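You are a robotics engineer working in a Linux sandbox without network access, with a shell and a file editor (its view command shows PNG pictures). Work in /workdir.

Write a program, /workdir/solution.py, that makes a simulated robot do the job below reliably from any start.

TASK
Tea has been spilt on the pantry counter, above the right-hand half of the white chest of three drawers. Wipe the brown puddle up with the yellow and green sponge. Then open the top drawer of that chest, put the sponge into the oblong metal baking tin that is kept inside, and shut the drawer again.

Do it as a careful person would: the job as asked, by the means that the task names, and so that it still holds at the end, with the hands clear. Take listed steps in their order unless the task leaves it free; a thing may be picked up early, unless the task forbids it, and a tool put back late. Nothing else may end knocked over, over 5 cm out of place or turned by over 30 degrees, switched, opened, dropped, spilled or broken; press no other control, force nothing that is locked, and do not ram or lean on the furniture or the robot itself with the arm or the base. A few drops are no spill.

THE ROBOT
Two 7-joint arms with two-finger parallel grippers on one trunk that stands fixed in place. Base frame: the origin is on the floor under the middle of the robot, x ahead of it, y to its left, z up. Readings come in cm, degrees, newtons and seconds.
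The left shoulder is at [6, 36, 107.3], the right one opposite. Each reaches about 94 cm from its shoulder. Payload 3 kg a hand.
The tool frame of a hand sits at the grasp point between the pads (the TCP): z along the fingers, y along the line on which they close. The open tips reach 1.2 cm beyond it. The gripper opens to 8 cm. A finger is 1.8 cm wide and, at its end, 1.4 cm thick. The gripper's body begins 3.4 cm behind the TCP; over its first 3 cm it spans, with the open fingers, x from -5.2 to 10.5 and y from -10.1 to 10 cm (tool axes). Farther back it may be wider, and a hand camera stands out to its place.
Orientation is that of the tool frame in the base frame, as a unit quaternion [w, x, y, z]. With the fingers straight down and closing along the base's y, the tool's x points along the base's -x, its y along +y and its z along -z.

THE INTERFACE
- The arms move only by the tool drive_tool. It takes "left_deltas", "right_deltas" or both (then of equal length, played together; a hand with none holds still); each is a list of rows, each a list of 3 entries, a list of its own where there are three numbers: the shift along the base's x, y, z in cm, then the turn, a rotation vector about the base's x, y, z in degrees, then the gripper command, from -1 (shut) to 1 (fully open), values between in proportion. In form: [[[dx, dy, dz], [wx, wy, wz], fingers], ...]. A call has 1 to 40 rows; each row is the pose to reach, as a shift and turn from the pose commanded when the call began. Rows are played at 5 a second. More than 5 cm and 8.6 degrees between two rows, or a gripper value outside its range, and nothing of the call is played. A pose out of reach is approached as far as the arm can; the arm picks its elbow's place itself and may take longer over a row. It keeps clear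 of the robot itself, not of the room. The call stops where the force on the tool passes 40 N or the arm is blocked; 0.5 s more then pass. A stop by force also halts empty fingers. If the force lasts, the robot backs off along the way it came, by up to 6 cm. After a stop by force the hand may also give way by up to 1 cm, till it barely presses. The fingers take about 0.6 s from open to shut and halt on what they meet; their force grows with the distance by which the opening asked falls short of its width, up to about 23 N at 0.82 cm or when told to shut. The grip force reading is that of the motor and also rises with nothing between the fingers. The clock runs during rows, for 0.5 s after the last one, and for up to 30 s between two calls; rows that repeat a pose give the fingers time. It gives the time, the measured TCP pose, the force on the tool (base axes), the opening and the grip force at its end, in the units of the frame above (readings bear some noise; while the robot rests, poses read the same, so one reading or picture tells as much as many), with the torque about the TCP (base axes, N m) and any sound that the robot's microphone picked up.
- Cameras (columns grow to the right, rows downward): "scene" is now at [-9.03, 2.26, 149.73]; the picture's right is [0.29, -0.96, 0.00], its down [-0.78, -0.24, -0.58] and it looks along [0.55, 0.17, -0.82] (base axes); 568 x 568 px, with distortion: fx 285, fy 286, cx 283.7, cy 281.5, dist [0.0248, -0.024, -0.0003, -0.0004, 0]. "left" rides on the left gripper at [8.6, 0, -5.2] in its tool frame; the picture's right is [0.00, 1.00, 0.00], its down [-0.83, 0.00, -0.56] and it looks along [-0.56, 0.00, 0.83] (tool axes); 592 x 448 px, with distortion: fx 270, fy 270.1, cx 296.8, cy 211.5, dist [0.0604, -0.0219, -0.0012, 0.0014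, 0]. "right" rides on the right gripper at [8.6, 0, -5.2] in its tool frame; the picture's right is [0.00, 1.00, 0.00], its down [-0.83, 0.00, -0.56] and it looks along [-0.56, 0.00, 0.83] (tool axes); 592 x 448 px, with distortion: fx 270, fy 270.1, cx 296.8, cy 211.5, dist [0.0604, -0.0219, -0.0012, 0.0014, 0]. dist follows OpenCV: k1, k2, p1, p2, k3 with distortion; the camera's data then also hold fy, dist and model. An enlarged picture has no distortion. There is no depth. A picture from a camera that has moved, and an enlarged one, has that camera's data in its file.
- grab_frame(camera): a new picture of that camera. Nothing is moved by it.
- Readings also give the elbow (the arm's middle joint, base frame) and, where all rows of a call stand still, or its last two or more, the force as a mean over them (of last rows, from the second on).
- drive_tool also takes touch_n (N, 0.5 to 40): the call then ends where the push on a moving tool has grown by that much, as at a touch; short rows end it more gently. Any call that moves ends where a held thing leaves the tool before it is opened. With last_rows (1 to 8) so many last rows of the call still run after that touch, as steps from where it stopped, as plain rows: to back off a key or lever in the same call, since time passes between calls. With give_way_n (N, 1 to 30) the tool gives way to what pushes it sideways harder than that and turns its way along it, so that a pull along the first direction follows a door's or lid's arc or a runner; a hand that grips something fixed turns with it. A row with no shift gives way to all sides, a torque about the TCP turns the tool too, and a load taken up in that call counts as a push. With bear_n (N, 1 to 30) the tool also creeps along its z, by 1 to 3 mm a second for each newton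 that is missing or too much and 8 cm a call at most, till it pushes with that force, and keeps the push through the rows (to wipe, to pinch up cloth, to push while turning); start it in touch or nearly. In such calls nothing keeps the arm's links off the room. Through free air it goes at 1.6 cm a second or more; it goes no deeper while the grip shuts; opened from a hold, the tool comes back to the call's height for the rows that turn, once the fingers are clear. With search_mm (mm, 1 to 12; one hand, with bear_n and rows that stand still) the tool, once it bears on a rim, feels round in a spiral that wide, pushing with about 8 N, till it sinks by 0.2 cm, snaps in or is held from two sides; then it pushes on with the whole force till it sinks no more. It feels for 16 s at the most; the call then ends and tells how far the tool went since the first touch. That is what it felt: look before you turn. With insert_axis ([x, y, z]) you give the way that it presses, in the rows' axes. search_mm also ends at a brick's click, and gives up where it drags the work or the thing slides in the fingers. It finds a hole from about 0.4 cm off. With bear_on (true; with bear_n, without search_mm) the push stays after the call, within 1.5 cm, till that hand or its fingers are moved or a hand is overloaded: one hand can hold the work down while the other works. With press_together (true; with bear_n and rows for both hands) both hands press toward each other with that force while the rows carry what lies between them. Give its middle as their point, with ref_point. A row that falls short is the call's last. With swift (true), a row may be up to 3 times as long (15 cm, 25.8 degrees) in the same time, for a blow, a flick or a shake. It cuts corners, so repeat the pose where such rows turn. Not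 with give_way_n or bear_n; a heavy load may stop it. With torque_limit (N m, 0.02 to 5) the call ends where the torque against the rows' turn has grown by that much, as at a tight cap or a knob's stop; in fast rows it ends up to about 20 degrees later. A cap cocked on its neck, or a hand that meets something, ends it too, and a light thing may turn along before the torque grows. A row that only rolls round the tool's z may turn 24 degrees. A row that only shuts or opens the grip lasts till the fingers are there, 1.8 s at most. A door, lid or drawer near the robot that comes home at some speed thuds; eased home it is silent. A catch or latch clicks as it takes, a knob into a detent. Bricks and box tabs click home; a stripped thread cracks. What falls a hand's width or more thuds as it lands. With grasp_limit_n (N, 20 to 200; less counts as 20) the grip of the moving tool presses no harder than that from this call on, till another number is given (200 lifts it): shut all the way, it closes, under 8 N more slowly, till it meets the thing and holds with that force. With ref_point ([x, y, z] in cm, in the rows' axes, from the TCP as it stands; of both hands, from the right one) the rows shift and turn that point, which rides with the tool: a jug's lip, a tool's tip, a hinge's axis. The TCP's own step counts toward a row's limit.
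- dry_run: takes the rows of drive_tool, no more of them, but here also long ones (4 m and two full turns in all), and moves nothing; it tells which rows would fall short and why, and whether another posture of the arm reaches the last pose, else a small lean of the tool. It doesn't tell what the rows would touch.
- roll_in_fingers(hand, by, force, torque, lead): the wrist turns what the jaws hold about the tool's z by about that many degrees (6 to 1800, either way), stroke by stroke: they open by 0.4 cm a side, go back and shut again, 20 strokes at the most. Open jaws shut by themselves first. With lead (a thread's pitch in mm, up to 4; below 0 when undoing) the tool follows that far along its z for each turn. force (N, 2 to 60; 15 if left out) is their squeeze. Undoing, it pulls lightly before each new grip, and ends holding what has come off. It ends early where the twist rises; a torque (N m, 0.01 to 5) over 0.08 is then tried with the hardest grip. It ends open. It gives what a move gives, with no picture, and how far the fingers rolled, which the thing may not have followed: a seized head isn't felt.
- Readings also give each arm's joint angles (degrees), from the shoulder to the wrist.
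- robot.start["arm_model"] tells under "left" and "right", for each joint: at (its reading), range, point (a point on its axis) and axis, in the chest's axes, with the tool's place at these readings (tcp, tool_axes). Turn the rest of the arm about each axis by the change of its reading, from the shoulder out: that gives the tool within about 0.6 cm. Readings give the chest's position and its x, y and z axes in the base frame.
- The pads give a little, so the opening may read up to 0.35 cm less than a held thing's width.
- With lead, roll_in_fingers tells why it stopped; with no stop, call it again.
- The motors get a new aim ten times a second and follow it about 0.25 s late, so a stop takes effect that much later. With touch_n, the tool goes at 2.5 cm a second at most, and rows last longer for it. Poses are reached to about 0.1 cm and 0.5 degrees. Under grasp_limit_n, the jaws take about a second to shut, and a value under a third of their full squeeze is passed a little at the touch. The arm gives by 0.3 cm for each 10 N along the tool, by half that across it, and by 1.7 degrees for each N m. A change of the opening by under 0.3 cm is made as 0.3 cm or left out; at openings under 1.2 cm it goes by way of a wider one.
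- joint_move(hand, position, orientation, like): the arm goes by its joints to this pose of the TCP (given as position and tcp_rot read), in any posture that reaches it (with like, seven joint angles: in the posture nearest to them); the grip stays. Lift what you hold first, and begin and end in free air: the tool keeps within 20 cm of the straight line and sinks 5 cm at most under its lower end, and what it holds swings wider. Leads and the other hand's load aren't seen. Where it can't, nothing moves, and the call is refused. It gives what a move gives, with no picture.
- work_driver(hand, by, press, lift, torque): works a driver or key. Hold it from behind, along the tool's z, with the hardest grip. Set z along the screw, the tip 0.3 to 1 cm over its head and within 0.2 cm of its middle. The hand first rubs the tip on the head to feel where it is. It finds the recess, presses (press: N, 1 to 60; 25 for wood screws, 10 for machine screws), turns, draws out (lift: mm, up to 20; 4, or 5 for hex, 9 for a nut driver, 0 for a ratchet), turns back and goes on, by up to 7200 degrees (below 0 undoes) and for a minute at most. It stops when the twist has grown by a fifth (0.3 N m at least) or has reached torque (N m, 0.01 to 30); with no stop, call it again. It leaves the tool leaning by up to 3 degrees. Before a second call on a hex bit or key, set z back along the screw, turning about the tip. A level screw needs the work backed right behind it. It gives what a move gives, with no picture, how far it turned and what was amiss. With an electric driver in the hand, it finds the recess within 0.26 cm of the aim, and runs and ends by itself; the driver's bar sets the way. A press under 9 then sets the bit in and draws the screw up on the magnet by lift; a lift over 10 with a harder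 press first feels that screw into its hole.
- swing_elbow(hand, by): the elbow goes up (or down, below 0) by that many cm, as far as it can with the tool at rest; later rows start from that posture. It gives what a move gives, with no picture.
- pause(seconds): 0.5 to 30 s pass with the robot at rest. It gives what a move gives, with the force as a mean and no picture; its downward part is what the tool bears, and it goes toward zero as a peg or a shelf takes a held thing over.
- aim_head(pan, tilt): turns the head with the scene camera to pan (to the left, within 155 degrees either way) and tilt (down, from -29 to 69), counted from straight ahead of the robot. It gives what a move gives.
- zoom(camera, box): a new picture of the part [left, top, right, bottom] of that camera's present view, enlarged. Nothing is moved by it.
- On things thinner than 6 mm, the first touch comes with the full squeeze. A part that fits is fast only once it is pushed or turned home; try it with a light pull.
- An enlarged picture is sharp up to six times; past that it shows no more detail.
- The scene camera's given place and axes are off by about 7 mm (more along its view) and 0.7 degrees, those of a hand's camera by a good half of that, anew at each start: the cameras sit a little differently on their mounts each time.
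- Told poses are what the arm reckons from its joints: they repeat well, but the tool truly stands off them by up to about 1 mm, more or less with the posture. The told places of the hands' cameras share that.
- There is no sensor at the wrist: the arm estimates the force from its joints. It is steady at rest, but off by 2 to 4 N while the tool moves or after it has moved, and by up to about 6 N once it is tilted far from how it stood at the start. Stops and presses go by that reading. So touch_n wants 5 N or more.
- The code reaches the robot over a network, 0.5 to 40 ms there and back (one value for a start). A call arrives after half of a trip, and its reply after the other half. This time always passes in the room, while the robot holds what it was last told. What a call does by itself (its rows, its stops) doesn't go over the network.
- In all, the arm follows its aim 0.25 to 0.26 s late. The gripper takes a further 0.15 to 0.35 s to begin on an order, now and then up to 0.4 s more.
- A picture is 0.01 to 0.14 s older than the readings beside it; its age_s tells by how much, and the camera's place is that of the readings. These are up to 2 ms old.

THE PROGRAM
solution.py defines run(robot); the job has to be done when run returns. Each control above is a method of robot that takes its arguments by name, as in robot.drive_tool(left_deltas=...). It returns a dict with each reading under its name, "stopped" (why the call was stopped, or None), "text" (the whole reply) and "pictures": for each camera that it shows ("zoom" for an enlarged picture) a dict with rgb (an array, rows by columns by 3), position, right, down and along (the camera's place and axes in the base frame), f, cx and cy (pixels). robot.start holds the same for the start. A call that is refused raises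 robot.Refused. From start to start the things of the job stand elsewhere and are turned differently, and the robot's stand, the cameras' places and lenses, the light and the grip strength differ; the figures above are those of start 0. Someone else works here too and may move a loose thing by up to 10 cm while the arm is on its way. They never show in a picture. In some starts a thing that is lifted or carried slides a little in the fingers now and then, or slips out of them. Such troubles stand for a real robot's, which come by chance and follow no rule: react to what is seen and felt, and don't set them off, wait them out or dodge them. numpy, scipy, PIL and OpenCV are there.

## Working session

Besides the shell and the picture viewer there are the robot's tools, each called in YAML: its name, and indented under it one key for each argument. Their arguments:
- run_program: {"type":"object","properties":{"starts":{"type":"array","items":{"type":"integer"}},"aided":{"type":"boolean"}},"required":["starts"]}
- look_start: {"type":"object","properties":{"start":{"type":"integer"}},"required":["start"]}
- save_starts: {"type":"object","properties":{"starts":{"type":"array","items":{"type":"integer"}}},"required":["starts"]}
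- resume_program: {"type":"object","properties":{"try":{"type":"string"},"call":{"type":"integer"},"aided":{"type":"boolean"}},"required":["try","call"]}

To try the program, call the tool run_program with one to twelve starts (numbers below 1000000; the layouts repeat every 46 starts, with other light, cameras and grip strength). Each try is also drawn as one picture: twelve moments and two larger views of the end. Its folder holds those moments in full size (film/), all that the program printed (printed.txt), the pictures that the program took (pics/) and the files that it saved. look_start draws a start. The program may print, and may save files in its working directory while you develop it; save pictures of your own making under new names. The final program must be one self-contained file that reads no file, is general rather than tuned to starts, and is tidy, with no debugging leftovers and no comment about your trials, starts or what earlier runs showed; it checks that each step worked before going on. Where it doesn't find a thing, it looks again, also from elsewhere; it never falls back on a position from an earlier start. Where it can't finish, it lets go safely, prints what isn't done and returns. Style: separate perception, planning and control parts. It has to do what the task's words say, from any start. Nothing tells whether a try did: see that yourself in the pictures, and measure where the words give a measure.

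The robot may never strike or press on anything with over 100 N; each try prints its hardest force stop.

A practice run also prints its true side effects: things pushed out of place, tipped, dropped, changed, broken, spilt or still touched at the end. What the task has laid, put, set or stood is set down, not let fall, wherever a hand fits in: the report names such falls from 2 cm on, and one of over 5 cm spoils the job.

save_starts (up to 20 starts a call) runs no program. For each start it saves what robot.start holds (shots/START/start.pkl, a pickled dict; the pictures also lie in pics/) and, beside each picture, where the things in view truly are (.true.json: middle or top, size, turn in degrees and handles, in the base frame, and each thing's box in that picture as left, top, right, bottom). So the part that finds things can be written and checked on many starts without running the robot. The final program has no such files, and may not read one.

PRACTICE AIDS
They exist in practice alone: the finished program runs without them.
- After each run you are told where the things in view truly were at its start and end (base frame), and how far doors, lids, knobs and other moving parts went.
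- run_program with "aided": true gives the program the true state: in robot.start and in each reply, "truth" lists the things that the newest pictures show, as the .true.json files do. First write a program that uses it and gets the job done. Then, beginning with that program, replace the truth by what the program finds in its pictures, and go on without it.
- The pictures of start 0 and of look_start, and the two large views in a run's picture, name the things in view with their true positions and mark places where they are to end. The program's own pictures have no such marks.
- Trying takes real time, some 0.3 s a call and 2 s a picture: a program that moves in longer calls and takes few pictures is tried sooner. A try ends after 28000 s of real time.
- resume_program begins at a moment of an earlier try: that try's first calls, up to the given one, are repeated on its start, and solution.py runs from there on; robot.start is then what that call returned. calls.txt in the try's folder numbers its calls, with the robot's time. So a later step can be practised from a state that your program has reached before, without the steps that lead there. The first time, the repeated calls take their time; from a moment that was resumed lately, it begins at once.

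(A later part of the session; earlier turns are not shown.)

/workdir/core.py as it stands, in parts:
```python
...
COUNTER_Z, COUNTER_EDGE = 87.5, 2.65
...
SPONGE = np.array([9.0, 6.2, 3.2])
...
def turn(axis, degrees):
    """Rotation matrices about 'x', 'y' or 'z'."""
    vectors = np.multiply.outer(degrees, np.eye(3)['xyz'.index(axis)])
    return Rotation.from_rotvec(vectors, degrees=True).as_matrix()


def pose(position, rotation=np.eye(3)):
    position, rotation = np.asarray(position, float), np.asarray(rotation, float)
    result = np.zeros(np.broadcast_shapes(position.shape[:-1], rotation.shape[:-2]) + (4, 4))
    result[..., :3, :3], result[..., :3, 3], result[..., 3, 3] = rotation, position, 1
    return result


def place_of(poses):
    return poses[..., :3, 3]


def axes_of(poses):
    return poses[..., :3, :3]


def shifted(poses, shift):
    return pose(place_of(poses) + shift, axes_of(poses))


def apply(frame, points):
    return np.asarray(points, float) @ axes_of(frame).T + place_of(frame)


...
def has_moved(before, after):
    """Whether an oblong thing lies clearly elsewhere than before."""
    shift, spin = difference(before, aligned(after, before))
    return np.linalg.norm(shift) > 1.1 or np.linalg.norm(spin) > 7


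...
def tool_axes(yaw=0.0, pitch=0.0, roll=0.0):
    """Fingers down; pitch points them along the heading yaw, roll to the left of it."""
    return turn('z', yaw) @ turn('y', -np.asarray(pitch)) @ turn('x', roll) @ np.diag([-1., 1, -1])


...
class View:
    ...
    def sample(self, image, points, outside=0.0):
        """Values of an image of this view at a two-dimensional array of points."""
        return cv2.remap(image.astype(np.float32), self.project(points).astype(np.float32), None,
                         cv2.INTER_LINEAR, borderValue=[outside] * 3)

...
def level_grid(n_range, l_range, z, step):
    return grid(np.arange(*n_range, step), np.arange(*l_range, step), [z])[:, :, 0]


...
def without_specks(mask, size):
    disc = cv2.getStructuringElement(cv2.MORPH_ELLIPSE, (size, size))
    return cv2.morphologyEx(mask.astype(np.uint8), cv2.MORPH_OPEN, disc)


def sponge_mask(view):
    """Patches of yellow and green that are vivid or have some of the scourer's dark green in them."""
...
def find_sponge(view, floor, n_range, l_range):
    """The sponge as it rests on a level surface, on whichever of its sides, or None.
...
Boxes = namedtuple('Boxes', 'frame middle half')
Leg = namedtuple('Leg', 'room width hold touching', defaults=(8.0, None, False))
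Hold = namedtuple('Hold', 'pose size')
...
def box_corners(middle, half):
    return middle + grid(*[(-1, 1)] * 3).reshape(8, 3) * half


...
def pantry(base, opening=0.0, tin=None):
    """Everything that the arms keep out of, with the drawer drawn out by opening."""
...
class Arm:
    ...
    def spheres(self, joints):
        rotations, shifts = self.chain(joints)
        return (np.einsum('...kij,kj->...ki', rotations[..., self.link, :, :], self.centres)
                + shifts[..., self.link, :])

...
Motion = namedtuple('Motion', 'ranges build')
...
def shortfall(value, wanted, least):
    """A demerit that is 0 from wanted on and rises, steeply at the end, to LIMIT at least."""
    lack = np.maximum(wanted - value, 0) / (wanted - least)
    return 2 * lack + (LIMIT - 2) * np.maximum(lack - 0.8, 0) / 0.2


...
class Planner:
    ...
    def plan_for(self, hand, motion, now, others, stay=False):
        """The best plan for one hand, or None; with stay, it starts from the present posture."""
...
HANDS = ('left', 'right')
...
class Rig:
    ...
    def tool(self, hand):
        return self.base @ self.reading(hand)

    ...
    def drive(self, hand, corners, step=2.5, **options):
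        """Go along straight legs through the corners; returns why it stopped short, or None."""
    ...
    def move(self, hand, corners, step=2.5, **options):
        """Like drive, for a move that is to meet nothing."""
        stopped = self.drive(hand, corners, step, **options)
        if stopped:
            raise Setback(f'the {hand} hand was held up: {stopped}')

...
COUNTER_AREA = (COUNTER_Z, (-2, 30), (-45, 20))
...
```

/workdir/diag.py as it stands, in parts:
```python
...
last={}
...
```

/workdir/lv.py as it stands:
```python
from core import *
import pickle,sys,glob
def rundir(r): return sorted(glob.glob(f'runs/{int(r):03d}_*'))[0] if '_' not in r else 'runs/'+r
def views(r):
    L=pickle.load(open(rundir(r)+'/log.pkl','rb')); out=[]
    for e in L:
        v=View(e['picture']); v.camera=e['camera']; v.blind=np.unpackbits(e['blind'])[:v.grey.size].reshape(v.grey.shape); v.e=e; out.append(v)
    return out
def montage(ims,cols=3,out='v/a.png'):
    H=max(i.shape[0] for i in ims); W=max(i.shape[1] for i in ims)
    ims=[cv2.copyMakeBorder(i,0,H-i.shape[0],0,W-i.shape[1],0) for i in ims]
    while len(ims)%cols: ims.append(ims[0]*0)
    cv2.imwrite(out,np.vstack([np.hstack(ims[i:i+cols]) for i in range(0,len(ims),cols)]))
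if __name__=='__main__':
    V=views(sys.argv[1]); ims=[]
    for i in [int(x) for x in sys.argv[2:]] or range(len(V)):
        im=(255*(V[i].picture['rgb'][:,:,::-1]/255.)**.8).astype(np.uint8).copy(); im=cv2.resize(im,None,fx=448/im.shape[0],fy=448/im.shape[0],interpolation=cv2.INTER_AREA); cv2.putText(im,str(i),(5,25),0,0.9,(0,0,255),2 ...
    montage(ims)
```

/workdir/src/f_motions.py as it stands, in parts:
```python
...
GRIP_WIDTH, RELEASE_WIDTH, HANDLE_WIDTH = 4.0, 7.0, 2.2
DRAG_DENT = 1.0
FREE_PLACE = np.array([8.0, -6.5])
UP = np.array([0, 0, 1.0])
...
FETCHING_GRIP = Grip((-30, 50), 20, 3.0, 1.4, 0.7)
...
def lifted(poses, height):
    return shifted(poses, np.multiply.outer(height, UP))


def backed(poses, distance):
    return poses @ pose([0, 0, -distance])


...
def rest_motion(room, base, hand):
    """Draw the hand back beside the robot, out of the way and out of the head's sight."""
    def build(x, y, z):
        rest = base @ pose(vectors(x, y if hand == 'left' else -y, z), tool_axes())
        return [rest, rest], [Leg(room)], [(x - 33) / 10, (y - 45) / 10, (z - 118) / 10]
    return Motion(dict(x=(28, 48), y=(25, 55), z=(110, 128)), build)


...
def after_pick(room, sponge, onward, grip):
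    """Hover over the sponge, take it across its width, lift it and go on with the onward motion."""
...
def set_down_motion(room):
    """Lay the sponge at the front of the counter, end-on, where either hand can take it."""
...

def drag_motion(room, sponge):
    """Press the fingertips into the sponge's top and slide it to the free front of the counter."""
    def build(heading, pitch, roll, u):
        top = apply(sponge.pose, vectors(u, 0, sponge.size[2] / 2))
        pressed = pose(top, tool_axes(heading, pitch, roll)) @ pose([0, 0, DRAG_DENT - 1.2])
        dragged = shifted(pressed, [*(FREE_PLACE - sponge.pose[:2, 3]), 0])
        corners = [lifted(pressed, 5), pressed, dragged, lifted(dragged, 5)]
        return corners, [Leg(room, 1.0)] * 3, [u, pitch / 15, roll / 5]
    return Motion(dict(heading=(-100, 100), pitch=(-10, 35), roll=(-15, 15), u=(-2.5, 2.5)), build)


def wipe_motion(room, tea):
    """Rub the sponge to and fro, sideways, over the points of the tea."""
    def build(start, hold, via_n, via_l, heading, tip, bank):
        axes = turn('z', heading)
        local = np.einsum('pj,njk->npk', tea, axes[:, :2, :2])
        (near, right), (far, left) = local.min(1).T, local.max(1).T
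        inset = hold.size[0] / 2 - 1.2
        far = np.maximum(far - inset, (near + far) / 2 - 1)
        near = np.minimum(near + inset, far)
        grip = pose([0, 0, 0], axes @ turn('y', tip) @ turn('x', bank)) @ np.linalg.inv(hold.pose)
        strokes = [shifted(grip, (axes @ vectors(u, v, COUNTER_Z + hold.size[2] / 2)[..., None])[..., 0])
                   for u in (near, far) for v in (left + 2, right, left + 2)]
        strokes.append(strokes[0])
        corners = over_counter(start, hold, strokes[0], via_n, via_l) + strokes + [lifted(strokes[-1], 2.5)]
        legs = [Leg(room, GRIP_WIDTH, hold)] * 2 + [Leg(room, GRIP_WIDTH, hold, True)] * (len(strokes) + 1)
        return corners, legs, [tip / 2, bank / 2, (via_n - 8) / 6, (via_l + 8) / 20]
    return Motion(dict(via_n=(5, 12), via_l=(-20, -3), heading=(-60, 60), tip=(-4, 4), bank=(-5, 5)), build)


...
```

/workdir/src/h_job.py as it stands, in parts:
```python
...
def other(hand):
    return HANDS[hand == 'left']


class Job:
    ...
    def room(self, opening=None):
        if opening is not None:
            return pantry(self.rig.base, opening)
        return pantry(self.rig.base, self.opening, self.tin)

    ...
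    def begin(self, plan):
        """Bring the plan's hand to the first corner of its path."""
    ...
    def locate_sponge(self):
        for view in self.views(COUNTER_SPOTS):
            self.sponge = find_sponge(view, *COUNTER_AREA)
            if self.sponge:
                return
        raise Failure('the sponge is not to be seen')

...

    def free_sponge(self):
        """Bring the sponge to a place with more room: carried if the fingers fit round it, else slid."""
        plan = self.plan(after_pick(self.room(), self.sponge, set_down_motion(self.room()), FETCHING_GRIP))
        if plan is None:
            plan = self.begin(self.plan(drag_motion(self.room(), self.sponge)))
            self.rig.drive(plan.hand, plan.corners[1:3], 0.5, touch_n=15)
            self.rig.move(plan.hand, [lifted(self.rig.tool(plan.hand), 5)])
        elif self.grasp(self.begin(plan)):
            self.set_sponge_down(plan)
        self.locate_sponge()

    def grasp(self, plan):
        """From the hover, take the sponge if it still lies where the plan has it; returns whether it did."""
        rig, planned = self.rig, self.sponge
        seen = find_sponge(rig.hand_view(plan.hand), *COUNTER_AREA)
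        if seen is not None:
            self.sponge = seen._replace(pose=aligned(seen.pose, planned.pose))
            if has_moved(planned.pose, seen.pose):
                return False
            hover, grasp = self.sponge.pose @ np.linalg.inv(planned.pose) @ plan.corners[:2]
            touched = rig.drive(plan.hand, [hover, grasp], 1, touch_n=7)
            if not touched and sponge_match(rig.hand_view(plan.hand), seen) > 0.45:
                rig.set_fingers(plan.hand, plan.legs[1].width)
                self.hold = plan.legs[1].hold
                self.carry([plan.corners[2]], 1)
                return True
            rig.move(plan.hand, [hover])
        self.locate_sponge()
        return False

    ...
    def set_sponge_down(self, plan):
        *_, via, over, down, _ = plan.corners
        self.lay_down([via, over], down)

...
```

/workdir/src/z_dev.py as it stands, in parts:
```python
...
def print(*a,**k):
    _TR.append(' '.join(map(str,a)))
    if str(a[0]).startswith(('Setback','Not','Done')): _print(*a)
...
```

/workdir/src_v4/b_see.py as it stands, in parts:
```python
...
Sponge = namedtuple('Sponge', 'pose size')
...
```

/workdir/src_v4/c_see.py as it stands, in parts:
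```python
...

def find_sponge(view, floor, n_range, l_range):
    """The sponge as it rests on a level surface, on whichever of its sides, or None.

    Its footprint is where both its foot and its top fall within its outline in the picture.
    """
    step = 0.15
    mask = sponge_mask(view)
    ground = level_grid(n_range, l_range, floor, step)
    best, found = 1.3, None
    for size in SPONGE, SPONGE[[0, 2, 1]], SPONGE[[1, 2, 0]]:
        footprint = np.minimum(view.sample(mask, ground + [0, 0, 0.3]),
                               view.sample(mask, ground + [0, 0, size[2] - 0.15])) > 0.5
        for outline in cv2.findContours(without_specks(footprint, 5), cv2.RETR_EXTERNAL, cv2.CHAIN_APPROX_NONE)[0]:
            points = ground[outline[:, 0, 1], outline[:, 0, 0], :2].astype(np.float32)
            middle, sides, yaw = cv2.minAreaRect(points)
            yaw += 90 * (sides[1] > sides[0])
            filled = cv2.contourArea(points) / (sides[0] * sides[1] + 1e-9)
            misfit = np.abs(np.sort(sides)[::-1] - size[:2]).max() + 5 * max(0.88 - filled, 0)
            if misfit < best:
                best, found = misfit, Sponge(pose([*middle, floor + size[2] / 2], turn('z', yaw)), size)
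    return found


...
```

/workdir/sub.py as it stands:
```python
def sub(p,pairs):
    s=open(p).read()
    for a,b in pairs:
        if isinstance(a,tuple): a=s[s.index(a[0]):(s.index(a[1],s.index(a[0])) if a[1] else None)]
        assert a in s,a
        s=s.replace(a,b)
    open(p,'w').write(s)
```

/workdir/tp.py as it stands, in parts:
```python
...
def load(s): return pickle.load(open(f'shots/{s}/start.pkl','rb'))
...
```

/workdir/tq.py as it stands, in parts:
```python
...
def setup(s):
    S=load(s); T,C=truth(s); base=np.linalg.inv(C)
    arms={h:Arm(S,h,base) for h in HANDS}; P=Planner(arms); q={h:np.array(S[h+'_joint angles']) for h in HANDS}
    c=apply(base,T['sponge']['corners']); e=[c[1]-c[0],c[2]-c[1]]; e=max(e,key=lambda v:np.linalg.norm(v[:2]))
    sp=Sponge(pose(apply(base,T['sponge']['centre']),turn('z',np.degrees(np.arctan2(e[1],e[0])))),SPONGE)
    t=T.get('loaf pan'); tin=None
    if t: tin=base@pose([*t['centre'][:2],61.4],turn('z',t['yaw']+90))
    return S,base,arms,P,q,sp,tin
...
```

```bash
cd /workdir && export OMP_NUM_THREADS=1 && python3 - <<'E'
from tq import *
for s in range(34):
    S,base,arms,P,q,sp,tin=setup(s)
    y=np.degrees(np.arctan2(sp.pose[1,0],sp.pose[0,0])); y=(y+90)%180-90
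    c=apply(sp.pose,box_corners(np.zeros(3),SPONGE/2))
    print(s,'robot',base[:2,3].round(0),'sponge',sp.pose[:2,3].round(1),'yaw %.0f'%y,'lmax %.1f nmin %.1f nmax %.1f'%(c[:,1].max(),c[:,0].min(),c[:,0].max()), 'tin',None if tin is None else tin[:2,3].round(1))
E
grep -l "plan .* free_sponge" runs/02[3-6]*/trace.txt; grep -l "touch_n': 15" runs/*/trace.txt
```

```text
0 robot [-50.  40.] sponge [ 7.1 -3.4] yaw -19 lmax 1.0 nmin 1.8 nmax 12.4 tin [ 24.9 -22. ]
1 robot [-50.  60.] sponge [ 8.  -6.4] yaw -71 lmax -1.1 nmin 3.6 nmax 12.4 tin [ 25.  -21.9]
2 robot [-50.  20.] sponge [ 7.7 -4.9] yaw -3 lmax -1.7 nmin 3.1 nmax 12.3 tin [ 25.  -21.9]
3 robot [-55.  25.] sponge [ 8.7 -4.1] yaw -72 lmax 1.1 nmin 4.4 nmax 13.0 tin [ 25. -22.]
4 robot [-55.  25.] sponge [ 6.9 -6. ] yaw -77 lmax -0.9 nmin 2.8 nmax 10.9 tin [ 28.8 -22.6]
5 robot [-55.  35.] sponge [ 7.5 -1.8] yaw 0 lmax 1.3 nmin 3.0 nmax 12.0 tin [ 24.9 -22. ]
6 robot [-55.  35.] sponge [ 8.1 -5.4] yaw -90 lmax -0.9 nmin 5.0 nmax 11.2 tin [ 28.8 -23.4]
7 robot [-55.  25.] sponge [12.  -1.2] yaw -4 lmax 2.2 nmin 7.2 nmax 16.7 tin [ 25. -22.]
8 robot [-55.  35.] sponge [ 7.9 -3.4] yaw 53 lmax 2.1 nmin 2.7 nmax 13.1 tin [ 24.9 -22. ]
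9 robot [-55.  35.] sponge [ 7.7 -6. ] yaw 11 lmax -2.1 nmin 2.7 nmax 12.7 tin [ 24.9 -22. ]
10 robot [-50.  35.] sponge [ 7.3 -1.6] yaw 11 lmax 2.3 nmin 2.3 nmax 12.3 tin [ 25. -22.]
11 robot [-55.  35.] sponge [ 7.5 -6.2] yaw 53 lmax -0.7 nmin 2.3 nmax 12.6 tin [ 24.9 -22. ]
12 robot [-55.  35.] sponge [ 7.4 -5.6] yaw 85 lmax -0.8 nmin 3.9 nmax 10.8 tin [ 24.9 -22. ]
13 robot [-55.  25.] sponge [10.5 -4.1] yaw -0 lmax -1.0 nmin 5.9 nmax 15.0 tin [ 29.3 -24.5]
14 robot [-55.  15.] sponge [ 8.1 -4. ] yaw 61 lmax 1.4 nmin 3.2 nmax 13.0 tin [ 25.  -21.9]
15 robot [-55.  25.] sponge [ 6.9 -5. ] yaw 46 lmax 0.4 nmin 1.5 nmax 12.2 tin [ 25. -22.]
16 robot [-50.  20.] sponge [ 7.6 -3.4] yaw 14 lmax 0.7 nmin 2.5 nmax 12.7 tin [ 25. -22.]
17 robot [-55.  35.] sponge [ 8.9 -4.9] yaw 80 lmax 0.0 nmin 5.1 nmax 12.7 tin [ 24.9 -22. ]
18 robot [-55.  35.] sponge [ 6.8 -6.3] yaw -42 lmax -0.9 nmin 1.4 nmax 12.2 tin [ 24.9 -22. ]
19 robot [-55.  35.] sponge [ 6.1 -4.3] yaw -74 lmax 0.9 nmin 1.9 nmax 10.3 tin [ 29.2 -26.3]
20 robot [-55.  35.] sponge [10.4 -4.1] yaw 0 lmax -1.0 nmin 5.8 nmax 14.9 tin [ 28.5 -25.6]
21 robot [-50.  20.] sponge [ 8.3 -1.8] yaw 1 lmax 1.5 nmin 3.7 nmax 12.9 tin [ 25.  -21.9]
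22 robot [-55.  35.] sponge [ 6.  -4.4] yaw 84 lmax 0.4 nmin 2.4 nmax 9.6 tin [ 24.9 -22. ]
23 robot [-55.  25.] sponge [ 7.  -3.5] yaw 62 lmax 1.9 nmin 2.1 nmax 11.8 tin [ 25. -22.]
24 robot [-55.  35.] sponge [10.4 -4.1] yaw -0 lmax -1.0 nmin 5.9 nmax 14.9 tin [ 28.8 -22.6]
25 robot [-55.  35.] sponge [ 7.5 -6.9] yaw -86 lmax -2.2 nmin 4.0 nmax 10.9 tin [ 24.9 -22. ]
26 robot [-55.  25.] sponge [ 7.4 -3.6] yaw -66 lmax 1.7 nmin 2.7 nmax 12.0 tin [ 25. -22.]
27 robot [-55.  25.] sponge [ 7.6 -4.3] yaw -90 lmax 0.2 nmin 4.4 nmax 10.7 tin [ 25. -22.]
28 robot [-55.  35.] sponge [ 8.4 -6.8] yaw -79 lmax -1.8 nmin 4.5 nmax 12.3 tin [ 29.  -20.9]
29 robot [-55.  30.] sponge [ 7.6 -5.2] yaw -30 lmax -0.2 nmin 2.1 nmax 13.0 tin [ 29.1 -24.7]
30 robot [-55.  25.] sponge [ 8.8 -5.6] yaw -86 lmax -0.9 nmin 5.4 nmax 12.2 tin [ 25. -22.]
31 robot [-55.  35.] sponge [ 6.9 -4.2] yaw -17 lmax 0.1 nmin 1.7 nmax 12.1 tin [ 24.9 -22. ]
32 robot [-55.  25.] sponge [ 8.5 -6.1] yaw -77 lmax -1.0 nmin 4.4 nmax 12.5 tin [ 25. -22.]
33 robot [-55.  25.] sponge [ 6.5 -7.2] yaw -4 lmax -3.8 nmin 1.8 nmax 11.2 tin [ 25. -22.]
runs/023_start13/trace.txt
runs/024_start17/trace.txt
runs/026_start146/trace.txt
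runs/026_start239/trace.txt
runs/026_start330/trace.txt
runs/026_start421/trace.txt
runs/026_start513/trace.txt
runs/015_start3/trace.txt
runs/015_start5/trace.txt
runs/020_start7/trace.txt
runs/026_start421/trace.txt
runs/026_start513/trace.txt
```

```bash
cd /workdir && export OMP_NUM_THREADS=1 && sed -n 66,135p runs/026_start421/trace.txt | grep -v "^plan" | cut -c1-170 | grep -v follow | head -50; python3 - <<'E'
from lv import *
V=views('026_start421')
ims=[]
for i,v in enumerate(V):
    if v.e['hand'] and 5<i<17:
        s=find_sponge(v,*COUNTER_AREA)
        if s is None or i==6:
            im=(255*(v.picture['rgb'][:,:,::-1]/255.)**.8).astype(np.uint8).copy()
            c,_=cv2.findContours(sponge_mask(v).astype(np.uint8),cv2.RETR_LIST,cv2.CHAIN_APPROX_NONE); cv2.drawContours(im,c,-1,(255,0,255),1); cv2.putText(im,str(i),(5,25),0,0.9,(0,0,255),2); ims.append(im)
montage(ims[:6])
E
```

```text
  #52 162s l (10.3 -1.8 97.1|0.24 0.11 -0.97|18) w7.6/0.0 F[1, 1, -1] q[54, 18, -44, 118, -4, 46, 78]  
  view 8 #53 left grasp
  sponge ('(13.24 -0.47 89.10 yaw 16.4)', array([9. , 6.2, 3.2]))
  #54 164s l (10.2 -1.4 94.3|0.37 0.13 -0.92|17) w7.6/0.1 F[1, 1, 0] q[58, 21, -47, 122, -12, 39, 85] {'touch_n': 7} stopped in row 6 (left hand): the force on the tool c
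  #55 165s l (10.4 -1.3 97.2|0.24 0.10 -0.96|16) w7.6/0.0 F[1, 1, -1] q[54, 17, -44, 119, -5, 45, 76]  
  #58 170s l (-5.4 -13.8 104.7|0.21 -0.00 -0.98|-0) w8.0/0.2 F[0, 0, 0] q[60, 16, -33, 106, -4, 57, 75]  
  view 9 #59 left views
  sponge None
  #61 173s l (-0.2 -18.7 106.2|0.13 0.09 -0.99|32) w8.0/0.0 F[0, 0, -1] q[52, 32, -34, 80, 9, 74, 97]  
  view 10 #62 left views
  sponge None
  #65 177s l (0.6 -3.6 107.8|0.10 -0.04 -0.99|-20) w8.0/0.0 F[-1, 1, -1] q[52, -1, -32, 120, -6, 57, 48]  
  view 11 #66 left views
  sponge ('(13.00 -0.67 89.10 yaw 15.9)', array([9. , 6.2, 3.2]))
  #68 182s l (-5.6 -14.0 104.7|0.21 -0.01 -0.98|-0) w8.0/0.1 F[1, 0, 0] q[58, 16, -31, 106, -4, 57, 76]  
  view 12 #69 left views
  sponge ('(13.05 -0.80 89.10 yaw 17.1)', array([9. , 6.2, 3.2]))
  #71 206s l (10.1 -1.6 97.1|0.24 0.11 -0.96|17) w7.6/0.0 F[0, 0, -2] q[70, 25, -61, 118, 9, 47, 68]  
  view 13 #72 left grasp
  sponge ('(13.16 -0.47 89.10 yaw 16.4)', array([9. , 6.2, 3.2]))
  #73 209s l (10.2 -1.4 94.3|0.40 0.15 -0.91|16) w7.6/0.1 F[0, 0, 1] q[74, 31, -63, 122, 5, 39, 74] {'touch_n': 7} stopped in row 7 (left hand): the force on the tool cha
  #74 210s l (10.3 -1.3 97.2|0.23 0.10 -0.97|16) w7.6/0.0 F[1, 1, 0] q[69, 24, -60, 119, 8, 46, 67]  
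  #77 215s l (-5.5 -13.9 104.7|0.21 -0.00 -0.98|0) w8.0/0.1 F[-1, 0, 0] q[80, 22, -56, 106, 8, 58, 68]  
  view 14 #78 left views
  sponge None
  #80 218s l (-0.2 -18.6 106.2|0.13 0.08 -0.99|33) w8.0/0.1 F[0, 0, 0] q[64, 39, -53, 80, 22, 76, 90]  
  view 15 #81 left views
  sponge None
  #84 222s l (0.7 -3.5 107.8|0.10 -0.04 -0.99|-20) w8.0/0.1 F[0, 0, 0] q[67, -2, -47, 120, -7, 57, 48]  
  view 16 #85 left views
  sponge ('(12.83 -0.65 89.10 yaw 15.4)', array([9. , 6.2, 3.2]))
  #87 226s l (-5.5 -14.1 104.6|0.21 0.00 -0.98|-1) w8.0/0.1 F[1, 1, -1] q[68, 18, -42, 105, 0, 58, 72]  
  view 17 #88 left views
  sponge None
  #90 230s l (-0.2 -18.6 106.3|0.13 0.08 -0.99|33) w8.0/0.2 F[0, 1, -1] q[58, 34, -42, 80, 14, 74, 94]  
  view 18 #91 left views
  sponge None
  #94 234s l (0.6 -3.6 107.9|0.11 -0.04 -0.99|-20) w8.0/0.0 F[1, 1, 0] q[61, -2, -41, 120, -7, 56, 48]  
  view 19 #95 left views
  sponge ('(12.89 -0.69 89.10 yaw 15.5)', array([9. , 6.2, 3.2]))
```

View /workdir/v/a.png

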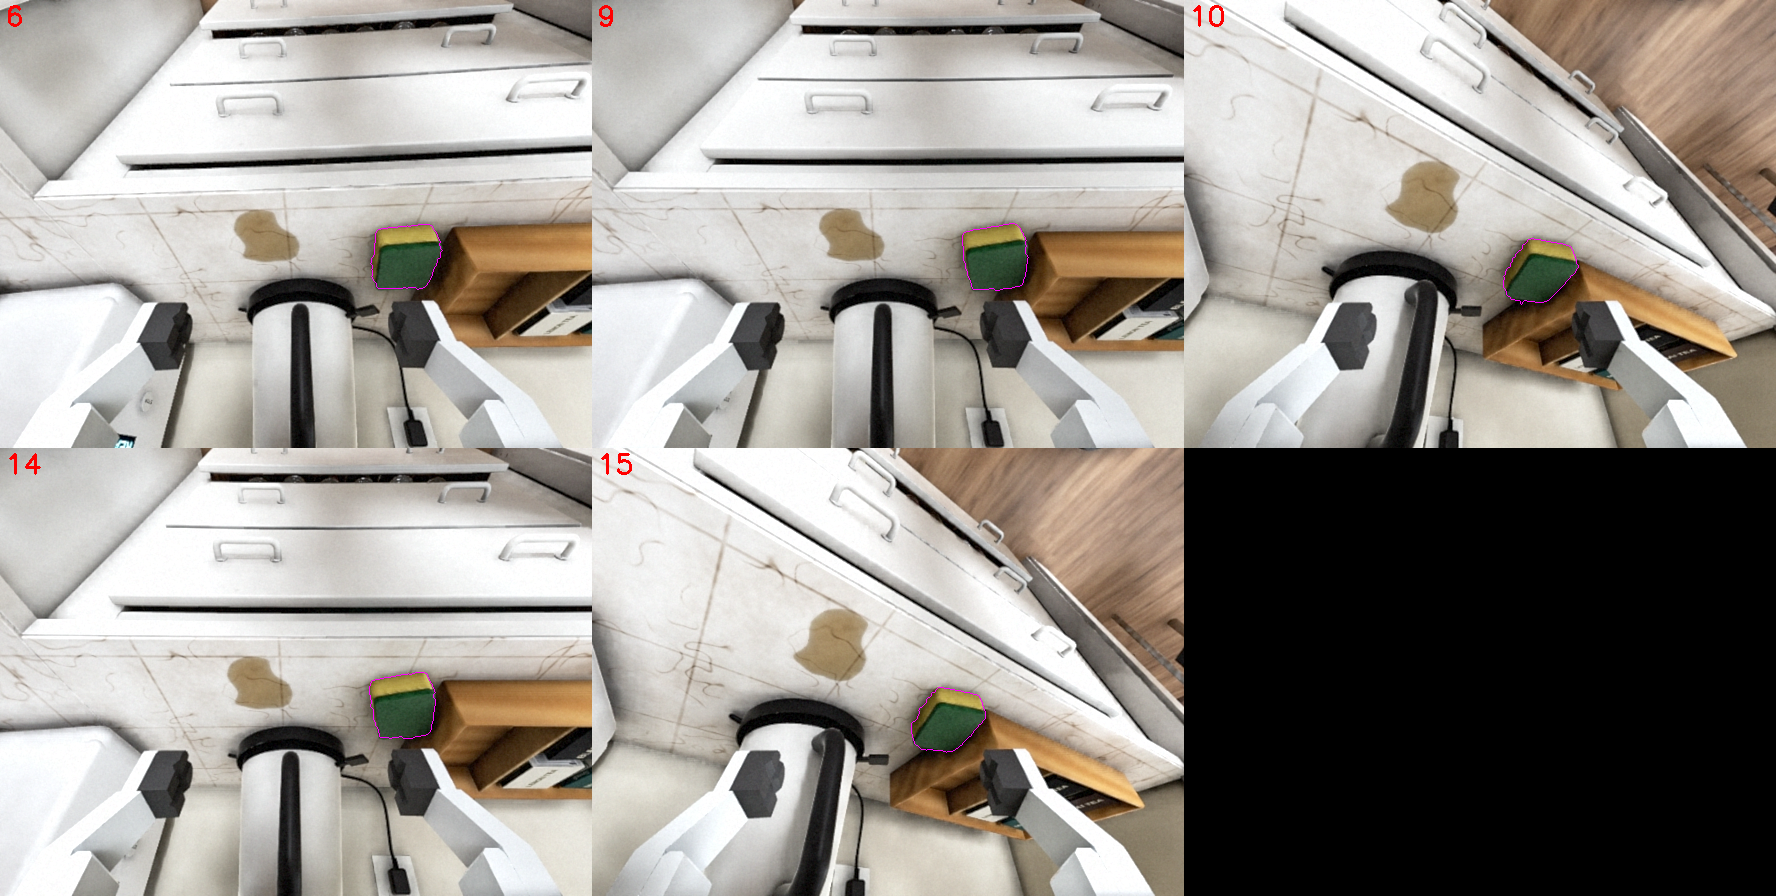

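```bash
cd /workdir && export OMP_NUM_THREADS=1 && python3 - <<'E'
from lv import *
V=views('026_start421')
def fit(view,mask):
    floor,n_range,l_range=COUNTER_AREA; ground=level_grid(n_range,l_range,floor,.15); size=SPONGE
    fp=np.minimum(view.sample(mask,ground+[0,0,.3]),view.sample(mask,ground+[0,0,size[2]-.15]))>.5
    for o in cv2.findContours(without_specks(fp,5),cv2.RETR_EXTERNAL,cv2.CHAIN_APPROX_NONE)[0]:
        p=ground[o[:,0,1],o[:,0,0],:2].astype(np.float32); m,s,y=cv2.minAreaRect(p); print('  ',np.round(m,1),np.round(s,2),round(y),'fill %.2f'%(cv2.contourArea(p)/s[0]/s[1]))
ims=[]
for i in (9,10,14,15):
    v=V[i]; print(i); fit(v,sponge_mask(v))
    ys,xs=np.nonzero(sponge_mask(v)); y,x=int(ys.mean()),int(xs.mean())
    h,s,val=cv2.split(cv2.cvtColor(cv2.GaussianBlur(v.rgb,(0,0),.7),cv2.COLOR_RGB2HSV))
    crop=lambda a:cv2.resize(a[y-50:y+50,x-50:x+50],None,fx=4,fy=4,interpolation=cv2.INTER_NEAREST)
    im=crop((255*(v.picture['rgb'][:,:,::-1]/255.)**.7).astype(np.uint8)).copy()
    c,_=cv2.findContours(crop(sponge_mask(v).astype(np.uint8)),cv2.RETR_LIST,cv2.CHAIN_APPROX_NONE); cv2.drawContours(im,c,-1,(255,0,255),1)
    ims+=[im,cv2.applyColorMap(crop(np.clip(h*255/160,0,255).astype(np.uint8)),cv2.COLORMAP_JET),cv2.applyColorMap(crop((s*255).astype(np.uint8)),cv2.COLORMAP_JET)]
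montage(ims[:9])
E
```

```text
9
   [13.1 -0.8] [10.3   6.81] 16 fill 0.87
10
   [13.3 -0.7] [10.41  7.02] 17 fill 0.89
14
   [13.1 -0.8] [10.47  6.8 ] 16 fill 0.87
15
   [13.3 -0.7] [10.44  7.16] 18 fill 0.86
```

View /workdir/v/a.png

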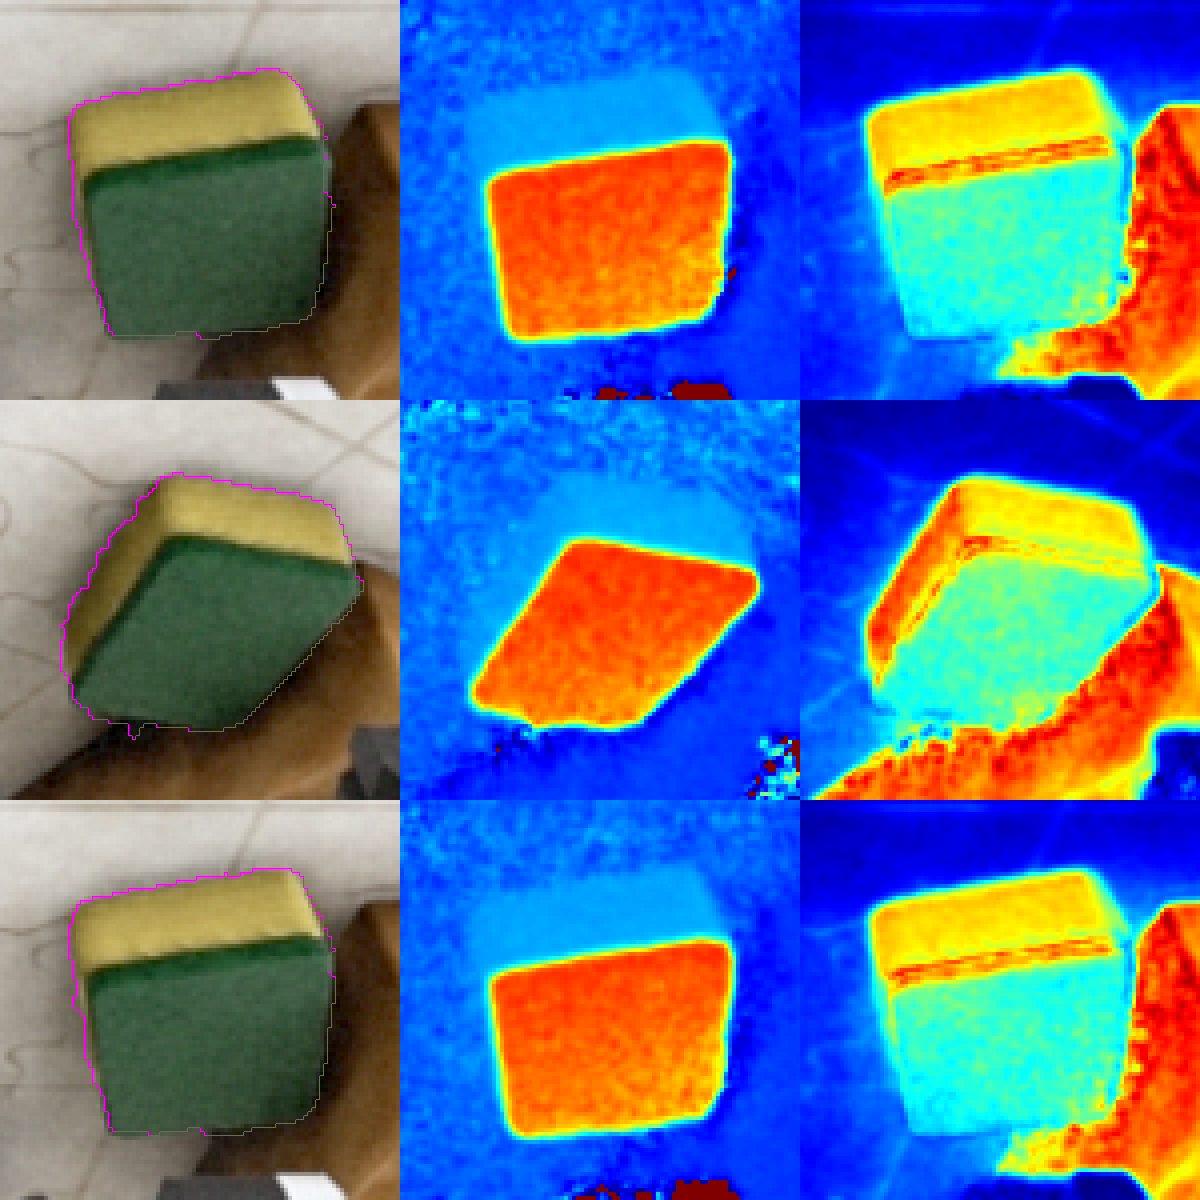

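```bash
cd /workdir && export OMP_NUM_THREADS=1 && cat > fs.py <<'E'
from lv import *
import os
rows=[]
for d in sorted(glob.glob('runs/02[3-6]_*')):
    if not os.path.exists(d+'/log.pkl'): continue
    for i,v in enumerate(views(d[5:])):
        if not v.e['hand'] or v.camera[2,3]<95: continue
        mask=sponge_mask(v); floor,n_range,l_range=COUNTER_AREA; ground=level_grid(n_range,l_range,floor,.15)
        out=[]
        for k,size in enumerate((SPONGE, SPONGE[[0, 2, 1]], SPONGE[[1, 2, 0]])):
            fp=np.minimum(v.sample(mask,ground+[0,0,.3]),v.sample(mask,ground+[0,0,size[2]-.15]))>.5
            for o in cv2.findContours(without_specks(fp,5),cv2.RETR_EXTERNAL,cv2.CHAIN_APPROX_NONE)[0]:
                p=ground[o[:,0,1],o[:,0,0],:2].astype(np.float32); m,s,y=cv2.minAreaRect(p)
                if s[0]*s[1]>6: out.append((k,*m,*(np.sort(s)[::-1]-size[:2]),cv2.contourArea(p)/s[0]/s[1]))
        rows.append((d,i,v.e['caller'],out))
pickle.dump(rows,open('v/fs.pkl','wb'))
E
python3 fs.py; python3 - <<'E'
import pickle,numpy as np
rows=pickle.load(open('/workdir/v/fs.pkl','rb'))
for c in 'views','grasp':
    A=np.array([o for d,i,cl,out in rows if cl==c for o in out if o[0]==0 and max(abs(o[3]),abs(o[4]))<2.2])
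    print(c,len(A),np.percentile(A[:,3:],[0,5,50,95,100],axis=0).round(2).T)
for bias in 0,.4,.5:
  B=np.array([max(abs(o[3]-bias),abs(o[4]-bias))+5*max(.88-o[5],0) for d,i,cl,out in rows for o in out if o[0]>0 and cl in('views','grasp')]); print('other sides',bias,np.sort(B)[:12].round(2))
E
```

```text
views 156 [[ 0.15  0.3   0.6   1.25  1.55]
 [-0.05  0.1   0.34  0.79  0.98]
 [ 0.86  0.88  0.93  0.97  0.98]]
grasp 61 [[-1.24  0.27  0.49  0.9   1.12]
 [-0.2  -0.05  0.12  0.29  0.37]
 [ 0.86  0.92  0.95  0.98  0.99]]
other sides 0 [0.94 0.95 0.95 1.33 1.33 1.35 1.36 1.38 1.38 1.42 1.44 1.45]
other sides 0.4 [1.34 1.35 1.35 1.73 1.73 1.75 1.76 1.78 1.78 1.82 1.84 1.85]
other sides 0.5 [1.44 1.45 1.45 1.83 1.83 1.85 1.86 1.88 1.88 1.92 1.94 1.95]
```

```bash
cd /workdir && export OMP_NUM_THREADS=1 && python3 - <<'E'
from sub import sub
sub('src/c_see.py' if 'def find_sponge' in open('src/c_see.py').read() else 'src/b_see.py',[("""    step = 0.15
    mask = sponge_mask(view)""","""    step, halo = 0.15, 0.4
    mask = sponge_mask(view)"""),("np.abs(np.sort(sides)[::-1] - size[:2]).max()","np.abs(np.sort(sides)[::-1] - halo - size[:2]).max()")])
sub('src/f_motions.py',[("DRAG_DENT = 1.0\n",""),(("def drag_motion","def wipe_motion"),'''def nudge_motion(room, sponge):
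    """Put the fingertips down beside the sponge and push it toward the free front of the counter."""
    middle = place_of(sponge.pose)
    crowded = room + [Boxes(sponge.pose, np.zeros((1, 3)), sponge.size[None] / 2)]

    def build(side, standoff, travel, heading, pitch, roll):
        side = np.round(side).astype(int)
        way = (axes_of(sponge.pose) @ turn('z', 90.0 * side))[..., 0]
        tips = [*middle[:2], COUNTER_Z + 1.6] - (sponge.size[side % 2] / 2 + standoff)[:, None] * way
        beside = backed(pose(tips, tool_axes(heading, pitch, roll)), 1.2)
        pushed = shifted(beside, (travel + 0.8)[:, None] * way)
        clear = shifted(pushed, -way)
        load = Hold(np.linalg.inv(beside) @ shifted(sponge.pose, -0.8 * way), sponge.size)
        n, l = ((middle + travel[:, None] * way)[:, :2] - FREE_PLACE).T
        legs = [Leg(crowded, 0), Leg(room, 0, load, True), Leg(room, 0), Leg(room, 0)]
        return ([lifted(beside, 5), beside, pushed, clear, lifted(clear, 5)], legs,
                [n, l / 2, shortfall(n, -1, -2.5), standoff, pitch / 20, roll / 15])
    return Motion(dict(side=(-0.49, 3.49), standoff=(1.5, 4), travel=(2, 9), heading=(-100, 100),
                       pitch=(-15, 30), roll=(-20, 20)), build)


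''')])
sub('src/h_job.py',[(("    def free_sponge","    def grasp"),'''    def free_sponge(self):
        """Bring the sponge to a place with more room: carried if the fingers fit round it, else pushed."""
        before = self.sponge.pose
        plan = self.plan(after_pick(self.room(), self.sponge, set_down_motion(self.room()), FETCHING_GRIP))
        if plan is not None and self.grasp(self.begin(plan)):
            self.set_sponge_down(plan)
        elif not has_moved(before, self.sponge.pose):
            self.nudge_sponge()
        self.locate_sponge()

    def nudge_sponge(self):
        rig = self.rig
        plan = self.begin(self.plan(nudge_motion(self.room(), self.sponge)))
        _, beside, pushed, _, away = plan.corners
        rig.drive(plan.hand, [beside, pushed], 0.5, touch_n=7)
        rig.move(plan.hand, [shifted(rig.tool(plan.hand), place_of(away) - place_of(pushed))])

''')])
E
python3 build.py dev; cat > nd.py <<'E'
from diag import *
import multiprocessing as mp
def one(a):
    s,n,l,y=a
    S,base,arms,P,q,sp,tin=setup(s); room=pantry(base); out=''
    for h in HANDS: q[h]=P.plan_for(h,rest_motion(room,base,h),q[h],arms[other[h]].spheres(q[other[h]])).joints
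    sp=Sponge(pose([n,l,89.1],turn('z',y)),SPONGE)
    for h in HANDS:
        o=arms[other[h]].spheres(q[other[h]]); t=time.time()
        f=P.plan_for(h,after_pick(room,sp,set_down_motion(room),FETCHING_GRIP),q[h],o)
        m=nudge_motion(room,sp); p=P.plan_for(h,m,q[h],o); v=dict(zip(m.ranges,last['v'][0].round(1).tolist()))
        out+='%s %-5s fetch %s nudge %s %.0f %s\n'%(a,h,f and round(f.cost),'ok' if p else 'NO',(last['d']**2).sum(),v)
    return out
if __name__=='__main__':
    with mp.Pool(2) as p: print(''.join(p.map(one,[(7,12,-1.2,-4),(5,12,-1.2,-4),(0,12,-1.2,0),(7,13,-1,17),(7,15,-3,0),(5,15,-3,90),(7,11,-1.5,90),(5,13,-8,45),(5,6,5,90),(5,12,-14,80)],1)))
E
python3 nd.py
```

```text
(7, 12, -1.2, -4) left  fetch None nudge ok 47 {'side': -0.2, 'standoff': 1.5, 'travel': 2.0, 'heading': -5.1, 'pitch': 4.9, 'roll': 11.6}
(7, 12, -1.2, -4) right fetch None nudge ok 49 {'side': -0.5, 'standoff': 1.7, 'travel': 2.0, 'heading': 9.4, 'pitch': 28.0, 'roll': -1.8}
(5, 12, -1.2, -4) left  fetch None nudge ok 47 {'side': -0.4, 'standoff': 1.6, 'travel': 2.0, 'heading': -4.8, 'pitch': 0.9, 'roll': 12.0}
(5, 12, -1.2, -4) right fetch None nudge ok 49 {'side': -0.5, 'standoff': 1.7, 'travel': 2.0, 'heading': 8.6, 'pitch': 29.0, 'roll': -2.2}
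(0, 12, -1.2, 0) left  fetch None nudge ok 47 {'side': -0.4, 'standoff': 1.5, 'travel': 2.0, 'heading': -1.4, 'pitch': 3.4, 'roll': 11.1}
(0, 12, -1.2, 0) right fetch None nudge ok 48 {'side': -0.4, 'standoff': 1.5, 'travel': 2.0, 'heading': -4.1, 'pitch': 15.6, 'roll': 10.9}
(7, 13, -1, 17) left  fetch 9 nudge ok 20 {'side': 1.8, 'standoff': 2.6, 'travel': 5.6, 'heading': -87.6, 'pitch': -1.2, 'roll': 3.8}
(7, 13, -1, 17) right fetch None nudge ok 88 {'side': -0.5, 'standoff': 1.5, 'travel': 2.0, 'heading': 15.1, 'pitch': 30.0, 'roll': 3.2}
(7, 15, -3, 0) left  fetch 10 nudge ok 58 {'side': 2.6, 'standoff': 1.8, 'travel': 2.0, 'heading': -82.3, 'pitch': -3.9, 'roll': 4.7}
(7, 15, -3, 0) right fetch None nudge NO 105 {'side': 0.4, 'standoff': 1.5, 'travel': 2.0, 'heading': -9.1, 'pitch': 28.0, 'roll': 18.7}
(5, 15, -3, 90) left  fetch 4 nudge NO 89 {'side': 2.6, 'standoff': 1.6, 'travel': 2.0, 'heading': -9.4, 'pitch': 11.0, 'roll': 12.7}
(5, 15, -3, 90) right fetch None nudge NO 97 {'side': 3.0, 'standoff': 2.2, 'travel': 2.0, 'heading': 40.7, 'pitch': 24.9, 'roll': -20.0}
(7, 11, -1.5, 90) left  fetch 3 nudge ok 18 {'side': 1.1, 'standoff': 2.2, 'travel': 3.2, 'heading': -26.8, 'pitch': 3.0, 'roll': 11.3}
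(7, 11, -1.5, 90) right fetch None nudge ok 38 {'side': 3.2, 'standoff': 1.5, 'travel': 2.0, 'heading': -5.7, 'pitch': 28.3, 'roll': 10.8}
(5, 13, -8, 45) left  fetch None nudge ok 47 {'side': 0.4, 'standoff': 1.9, 'travel': 2.0, 'heading': 23.2, 'pitch': 15.1, 'roll': -6.9}
(5, 13, -8, 45) right fetch None nudge ok 51 {'side': 0.4, 'standoff': 1.9, 'travel': 2.0, 'heading': -36.2, 'pitch': 28.0, 'roll': 13.3}
(5, 6, 5, 90) left  fetch 74 nudge ok 45 {'side': 2.4, 'standoff': 1.5, 'travel': 9.0, 'heading': -90.1, 'pitch': 0.2, 'roll': 15.9}
(5, 6, 5, 90) right fetch None nudge ok 46 {'side': 2.5, 'standoff': 1.5, 'travel': 9.0, 'heading': -90.5, 'pitch': 0.9, 'roll': 17.9}
(5, 12, -14, 80) left  fetch None nudge ok 44 {'side': 0.4, 'standoff': 2.7, 'travel': 3.4, 'heading': 9.1, 'pitch': 28.4, 'roll': -12.5}
(5, 12, -14, 80) right fetch None nudge ok 60 {'side': 3.0, 'standoff': 1.5, 'travel': 2.0, 'heading': -4.9, 'pitch': 30.0, 'roll': -6.8}
```

```bash
cd /workdir && export OMP_NUM_THREADS=1 && for r in 020_start7 015_start3 026_start513; do echo $r; grep -n -B3 -A8 "touch_n': 15" runs/$r/trace.txt | grep "sponge\|touch_n\|TRUTH" | cut -c1-200 | head -14; done; cat > nd2.py <<'E'
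from diag import *
import multiprocessing as mp
def one(a):
    s,n,l,y=a
    S,base,arms,P,q,sp,tin=setup(s); room=pantry(base); out=''
    for h in HANDS: q[h]=P.plan_for(h,rest_motion(room,base,h),q[h],arms[other[h]].spheres(q[other[h]])).joints
    sp=Sponge(pose([n,l,89.1],turn('z',y)),SPONGE)
    for h in HANDS:
        o=arms[other[h]].spheres(q[other[h]]); t=time.time()
        m=after_pick(room,sp,set_down_motion(room),FETCHING_GRIP._replace(along=3.8)); m.ranges['along']=(-3.8,3.8); p=P.plan_for(h,m,q[h],o); v=dict(zip(m.ranges,last['v'][0].round(1).tolist()))
        out+='%s %-5s fetch %s %.0f %s\n'%(a,h,'ok' if p else 'NO',(last['d']**2).sum(),list(v.items())[:6])
    return out
if __name__=='__main__':
    with mp.Pool(2) as p: print(''.join(p.map(one,[(7,12,-1.2,-4),(7,12.2,-1.0,-5),(5,12,-1.2,-4),(0,12,-1.2,0),(7,13,-1,17),(5,13,-8,45),(5,12,-14,80),(5,13,-1,0)],1)))
E
python3 nd2.py
```

```text
020_start7
29-  TRUTH sponge #19 [ 8.6 -4.9 90. ]
30:  #19 54s l (8.1 -6.6 91.5|0.03 0.02 -1.00|-80) w0.9/0.0 F[2, 0, 8] q[10, 24, 4, 110, -6, 46, -18] {'touch_n': 15} 
31-  TRUTH sponge #20 [ 9.1 -1.6 89.1]
37-  sponge ('(9.09 -1.35 89.10 yaw 173.8)', array([9. , 6.2, 3.2]))
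38-plan left take_sponge None
015_start3
116-  #95 178s l (-22.4 -22.1 75.3|0.70 -0.00 -0.71|0) w0.0/30.7 F[2, -3, 1] q[-84, -78, 123, 87, 19, 48, 97] {'touch_n': 8} 
117-  #96 188s l (-1.6 -22.1 75.4|0.69 0.01 -0.73|0) w0.0/30.5 F[-15, 4, 1] q[-104, -79, 124, 87, 21, 35, 82] {'touch_n': 34} 
118:  #97 191s l (1.4 -22.1 75.4|0.69 0.00 -0.73|-0) w0.0/30.3 F[-16, 5, 2] q[-107, -80, 125, 85, 21, 34, 80] {'touch_n': 15} 
026_start513
29:  #19 59s l (8.1 -6.6 91.3|0.03 0.03 -1.00|-77) w1.0/1.4 F[5, 1, 8] q[11, 24, 2, 110, -4, 47, -16] {'touch_n': 15} 
35-  sponge ('(10.93 -1.96 89.10 yaw 152.4)', array([9. , 6.2, 3.2]))
36-plan left take_sponge None
37-plan right take_sponge None
(7, 12, -1.2, -4) left  fetch NO 132 [('end', -0.6), ('lean', 50.0), ('cant', 17.6), ('along', -3.8), ('depth', 0.8), ('rise', 6.8)]
(7, 12, -1.2, -4) right fetch NO 141 [('end', -0.2), ('lean', 50.0), ('cant', 17.6), ('along', -3.8), ('depth', 0.8), ('rise', 7.1)]
(7, 12.2, -1.0, -5) left  fetch NO 473 [('end', -0.3), ('lean', 50.0), ('cant', 18.8), ('along', -3.8), ('depth', 0.9), ('rise', 6.6)]
(7, 12.2, -1.0, -5) right fetch NO 913 [('end', -0.5), ('lean', 36.0), ('cant', 0.4), ('along', -3.8), ('depth', 0.9), ('rise', 4.3)]
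(5, 12, -1.2, -4) left  fetch NO 133 [('end', -0.7), ('lean', 50.0), ('cant', 17.6), ('along', -3.8), ('depth', 0.8), ('rise', 6.7)]
(5, 12, -1.2, -4) right fetch NO 184 [('end', -0.6), ('lean', 50.0), ('cant', 17.5), ('along', -3.8), ('depth', 0.8), ('rise', 6.9)]
(0, 12, -1.2, 0) left  fetch ok 26 [('end', -0.9), ('lean', 50.0), ('cant', 13.9), ('along', -3.8), ('depth', 0.8), ('rise', 7.3)]
(0, 12, -1.2, 0) right fetch ok 36 [('end', -0.2), ('lean', 50.0), ('cant', 13.7), ('along', -3.8), ('depth', 0.9), ('rise', 5.9)]
(7, 13, -1, 17) left  fetch ok 4 [('end', -0.3), ('lean', 35.6), ('cant', -2.1), ('along', -3.8), ('depth', 0.8), ('rise', 4.0)]
(7, 13, -1, 17) right fetch ok 57 [('end', -0.2), ('lean', 40.0), ('cant', -12.0), ('along', -3.8), ('depth', 0.7), ('rise', 5.6)]
(5, 13, -8, 45) left  fetch NO 701 [('end', -0.3), ('lean', 34.3), ('cant', -18.8), ('along', -3.8), ('depth', 0.5), ('rise', 6.4)]
(5, 13, -8, 45) right fetch NO 747 [('end', -0.5), ('lean', 34.8), ('cant', -20.0), ('along', -3.8), ('depth', 0.5), ('rise', 3.0)]
(5, 12, -14, 80) left  fetch NO 8842 [('end', -0.4), ('lean', 15.3), ('cant', -15.3), ('along', -3.8), ('depth', 0.5), ('rise', 2.0)]
(5, 12, -14, 80) right fetch NO 8550 [('end', -0.9), ('lean', 2.5), ('cant', -20.0), ('along', -3.8), ('depth', 0.5), ('rise', 2.0)]
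(5, 13, -1, 0) left  fetch NO 460 [('end', -0.3), ('lean', 50.0), ('cant', 4.0), ('along', -3.8), ('depth', 1.0), ('rise', 5.8)]
(5, 13, -1, 0) right fetch NO 572 [('end', -0.7), ('lean', 50.0), ('cant', 3.9), ('along', -3.8), ('depth', 1.2), ('rise', 6.9)]
```

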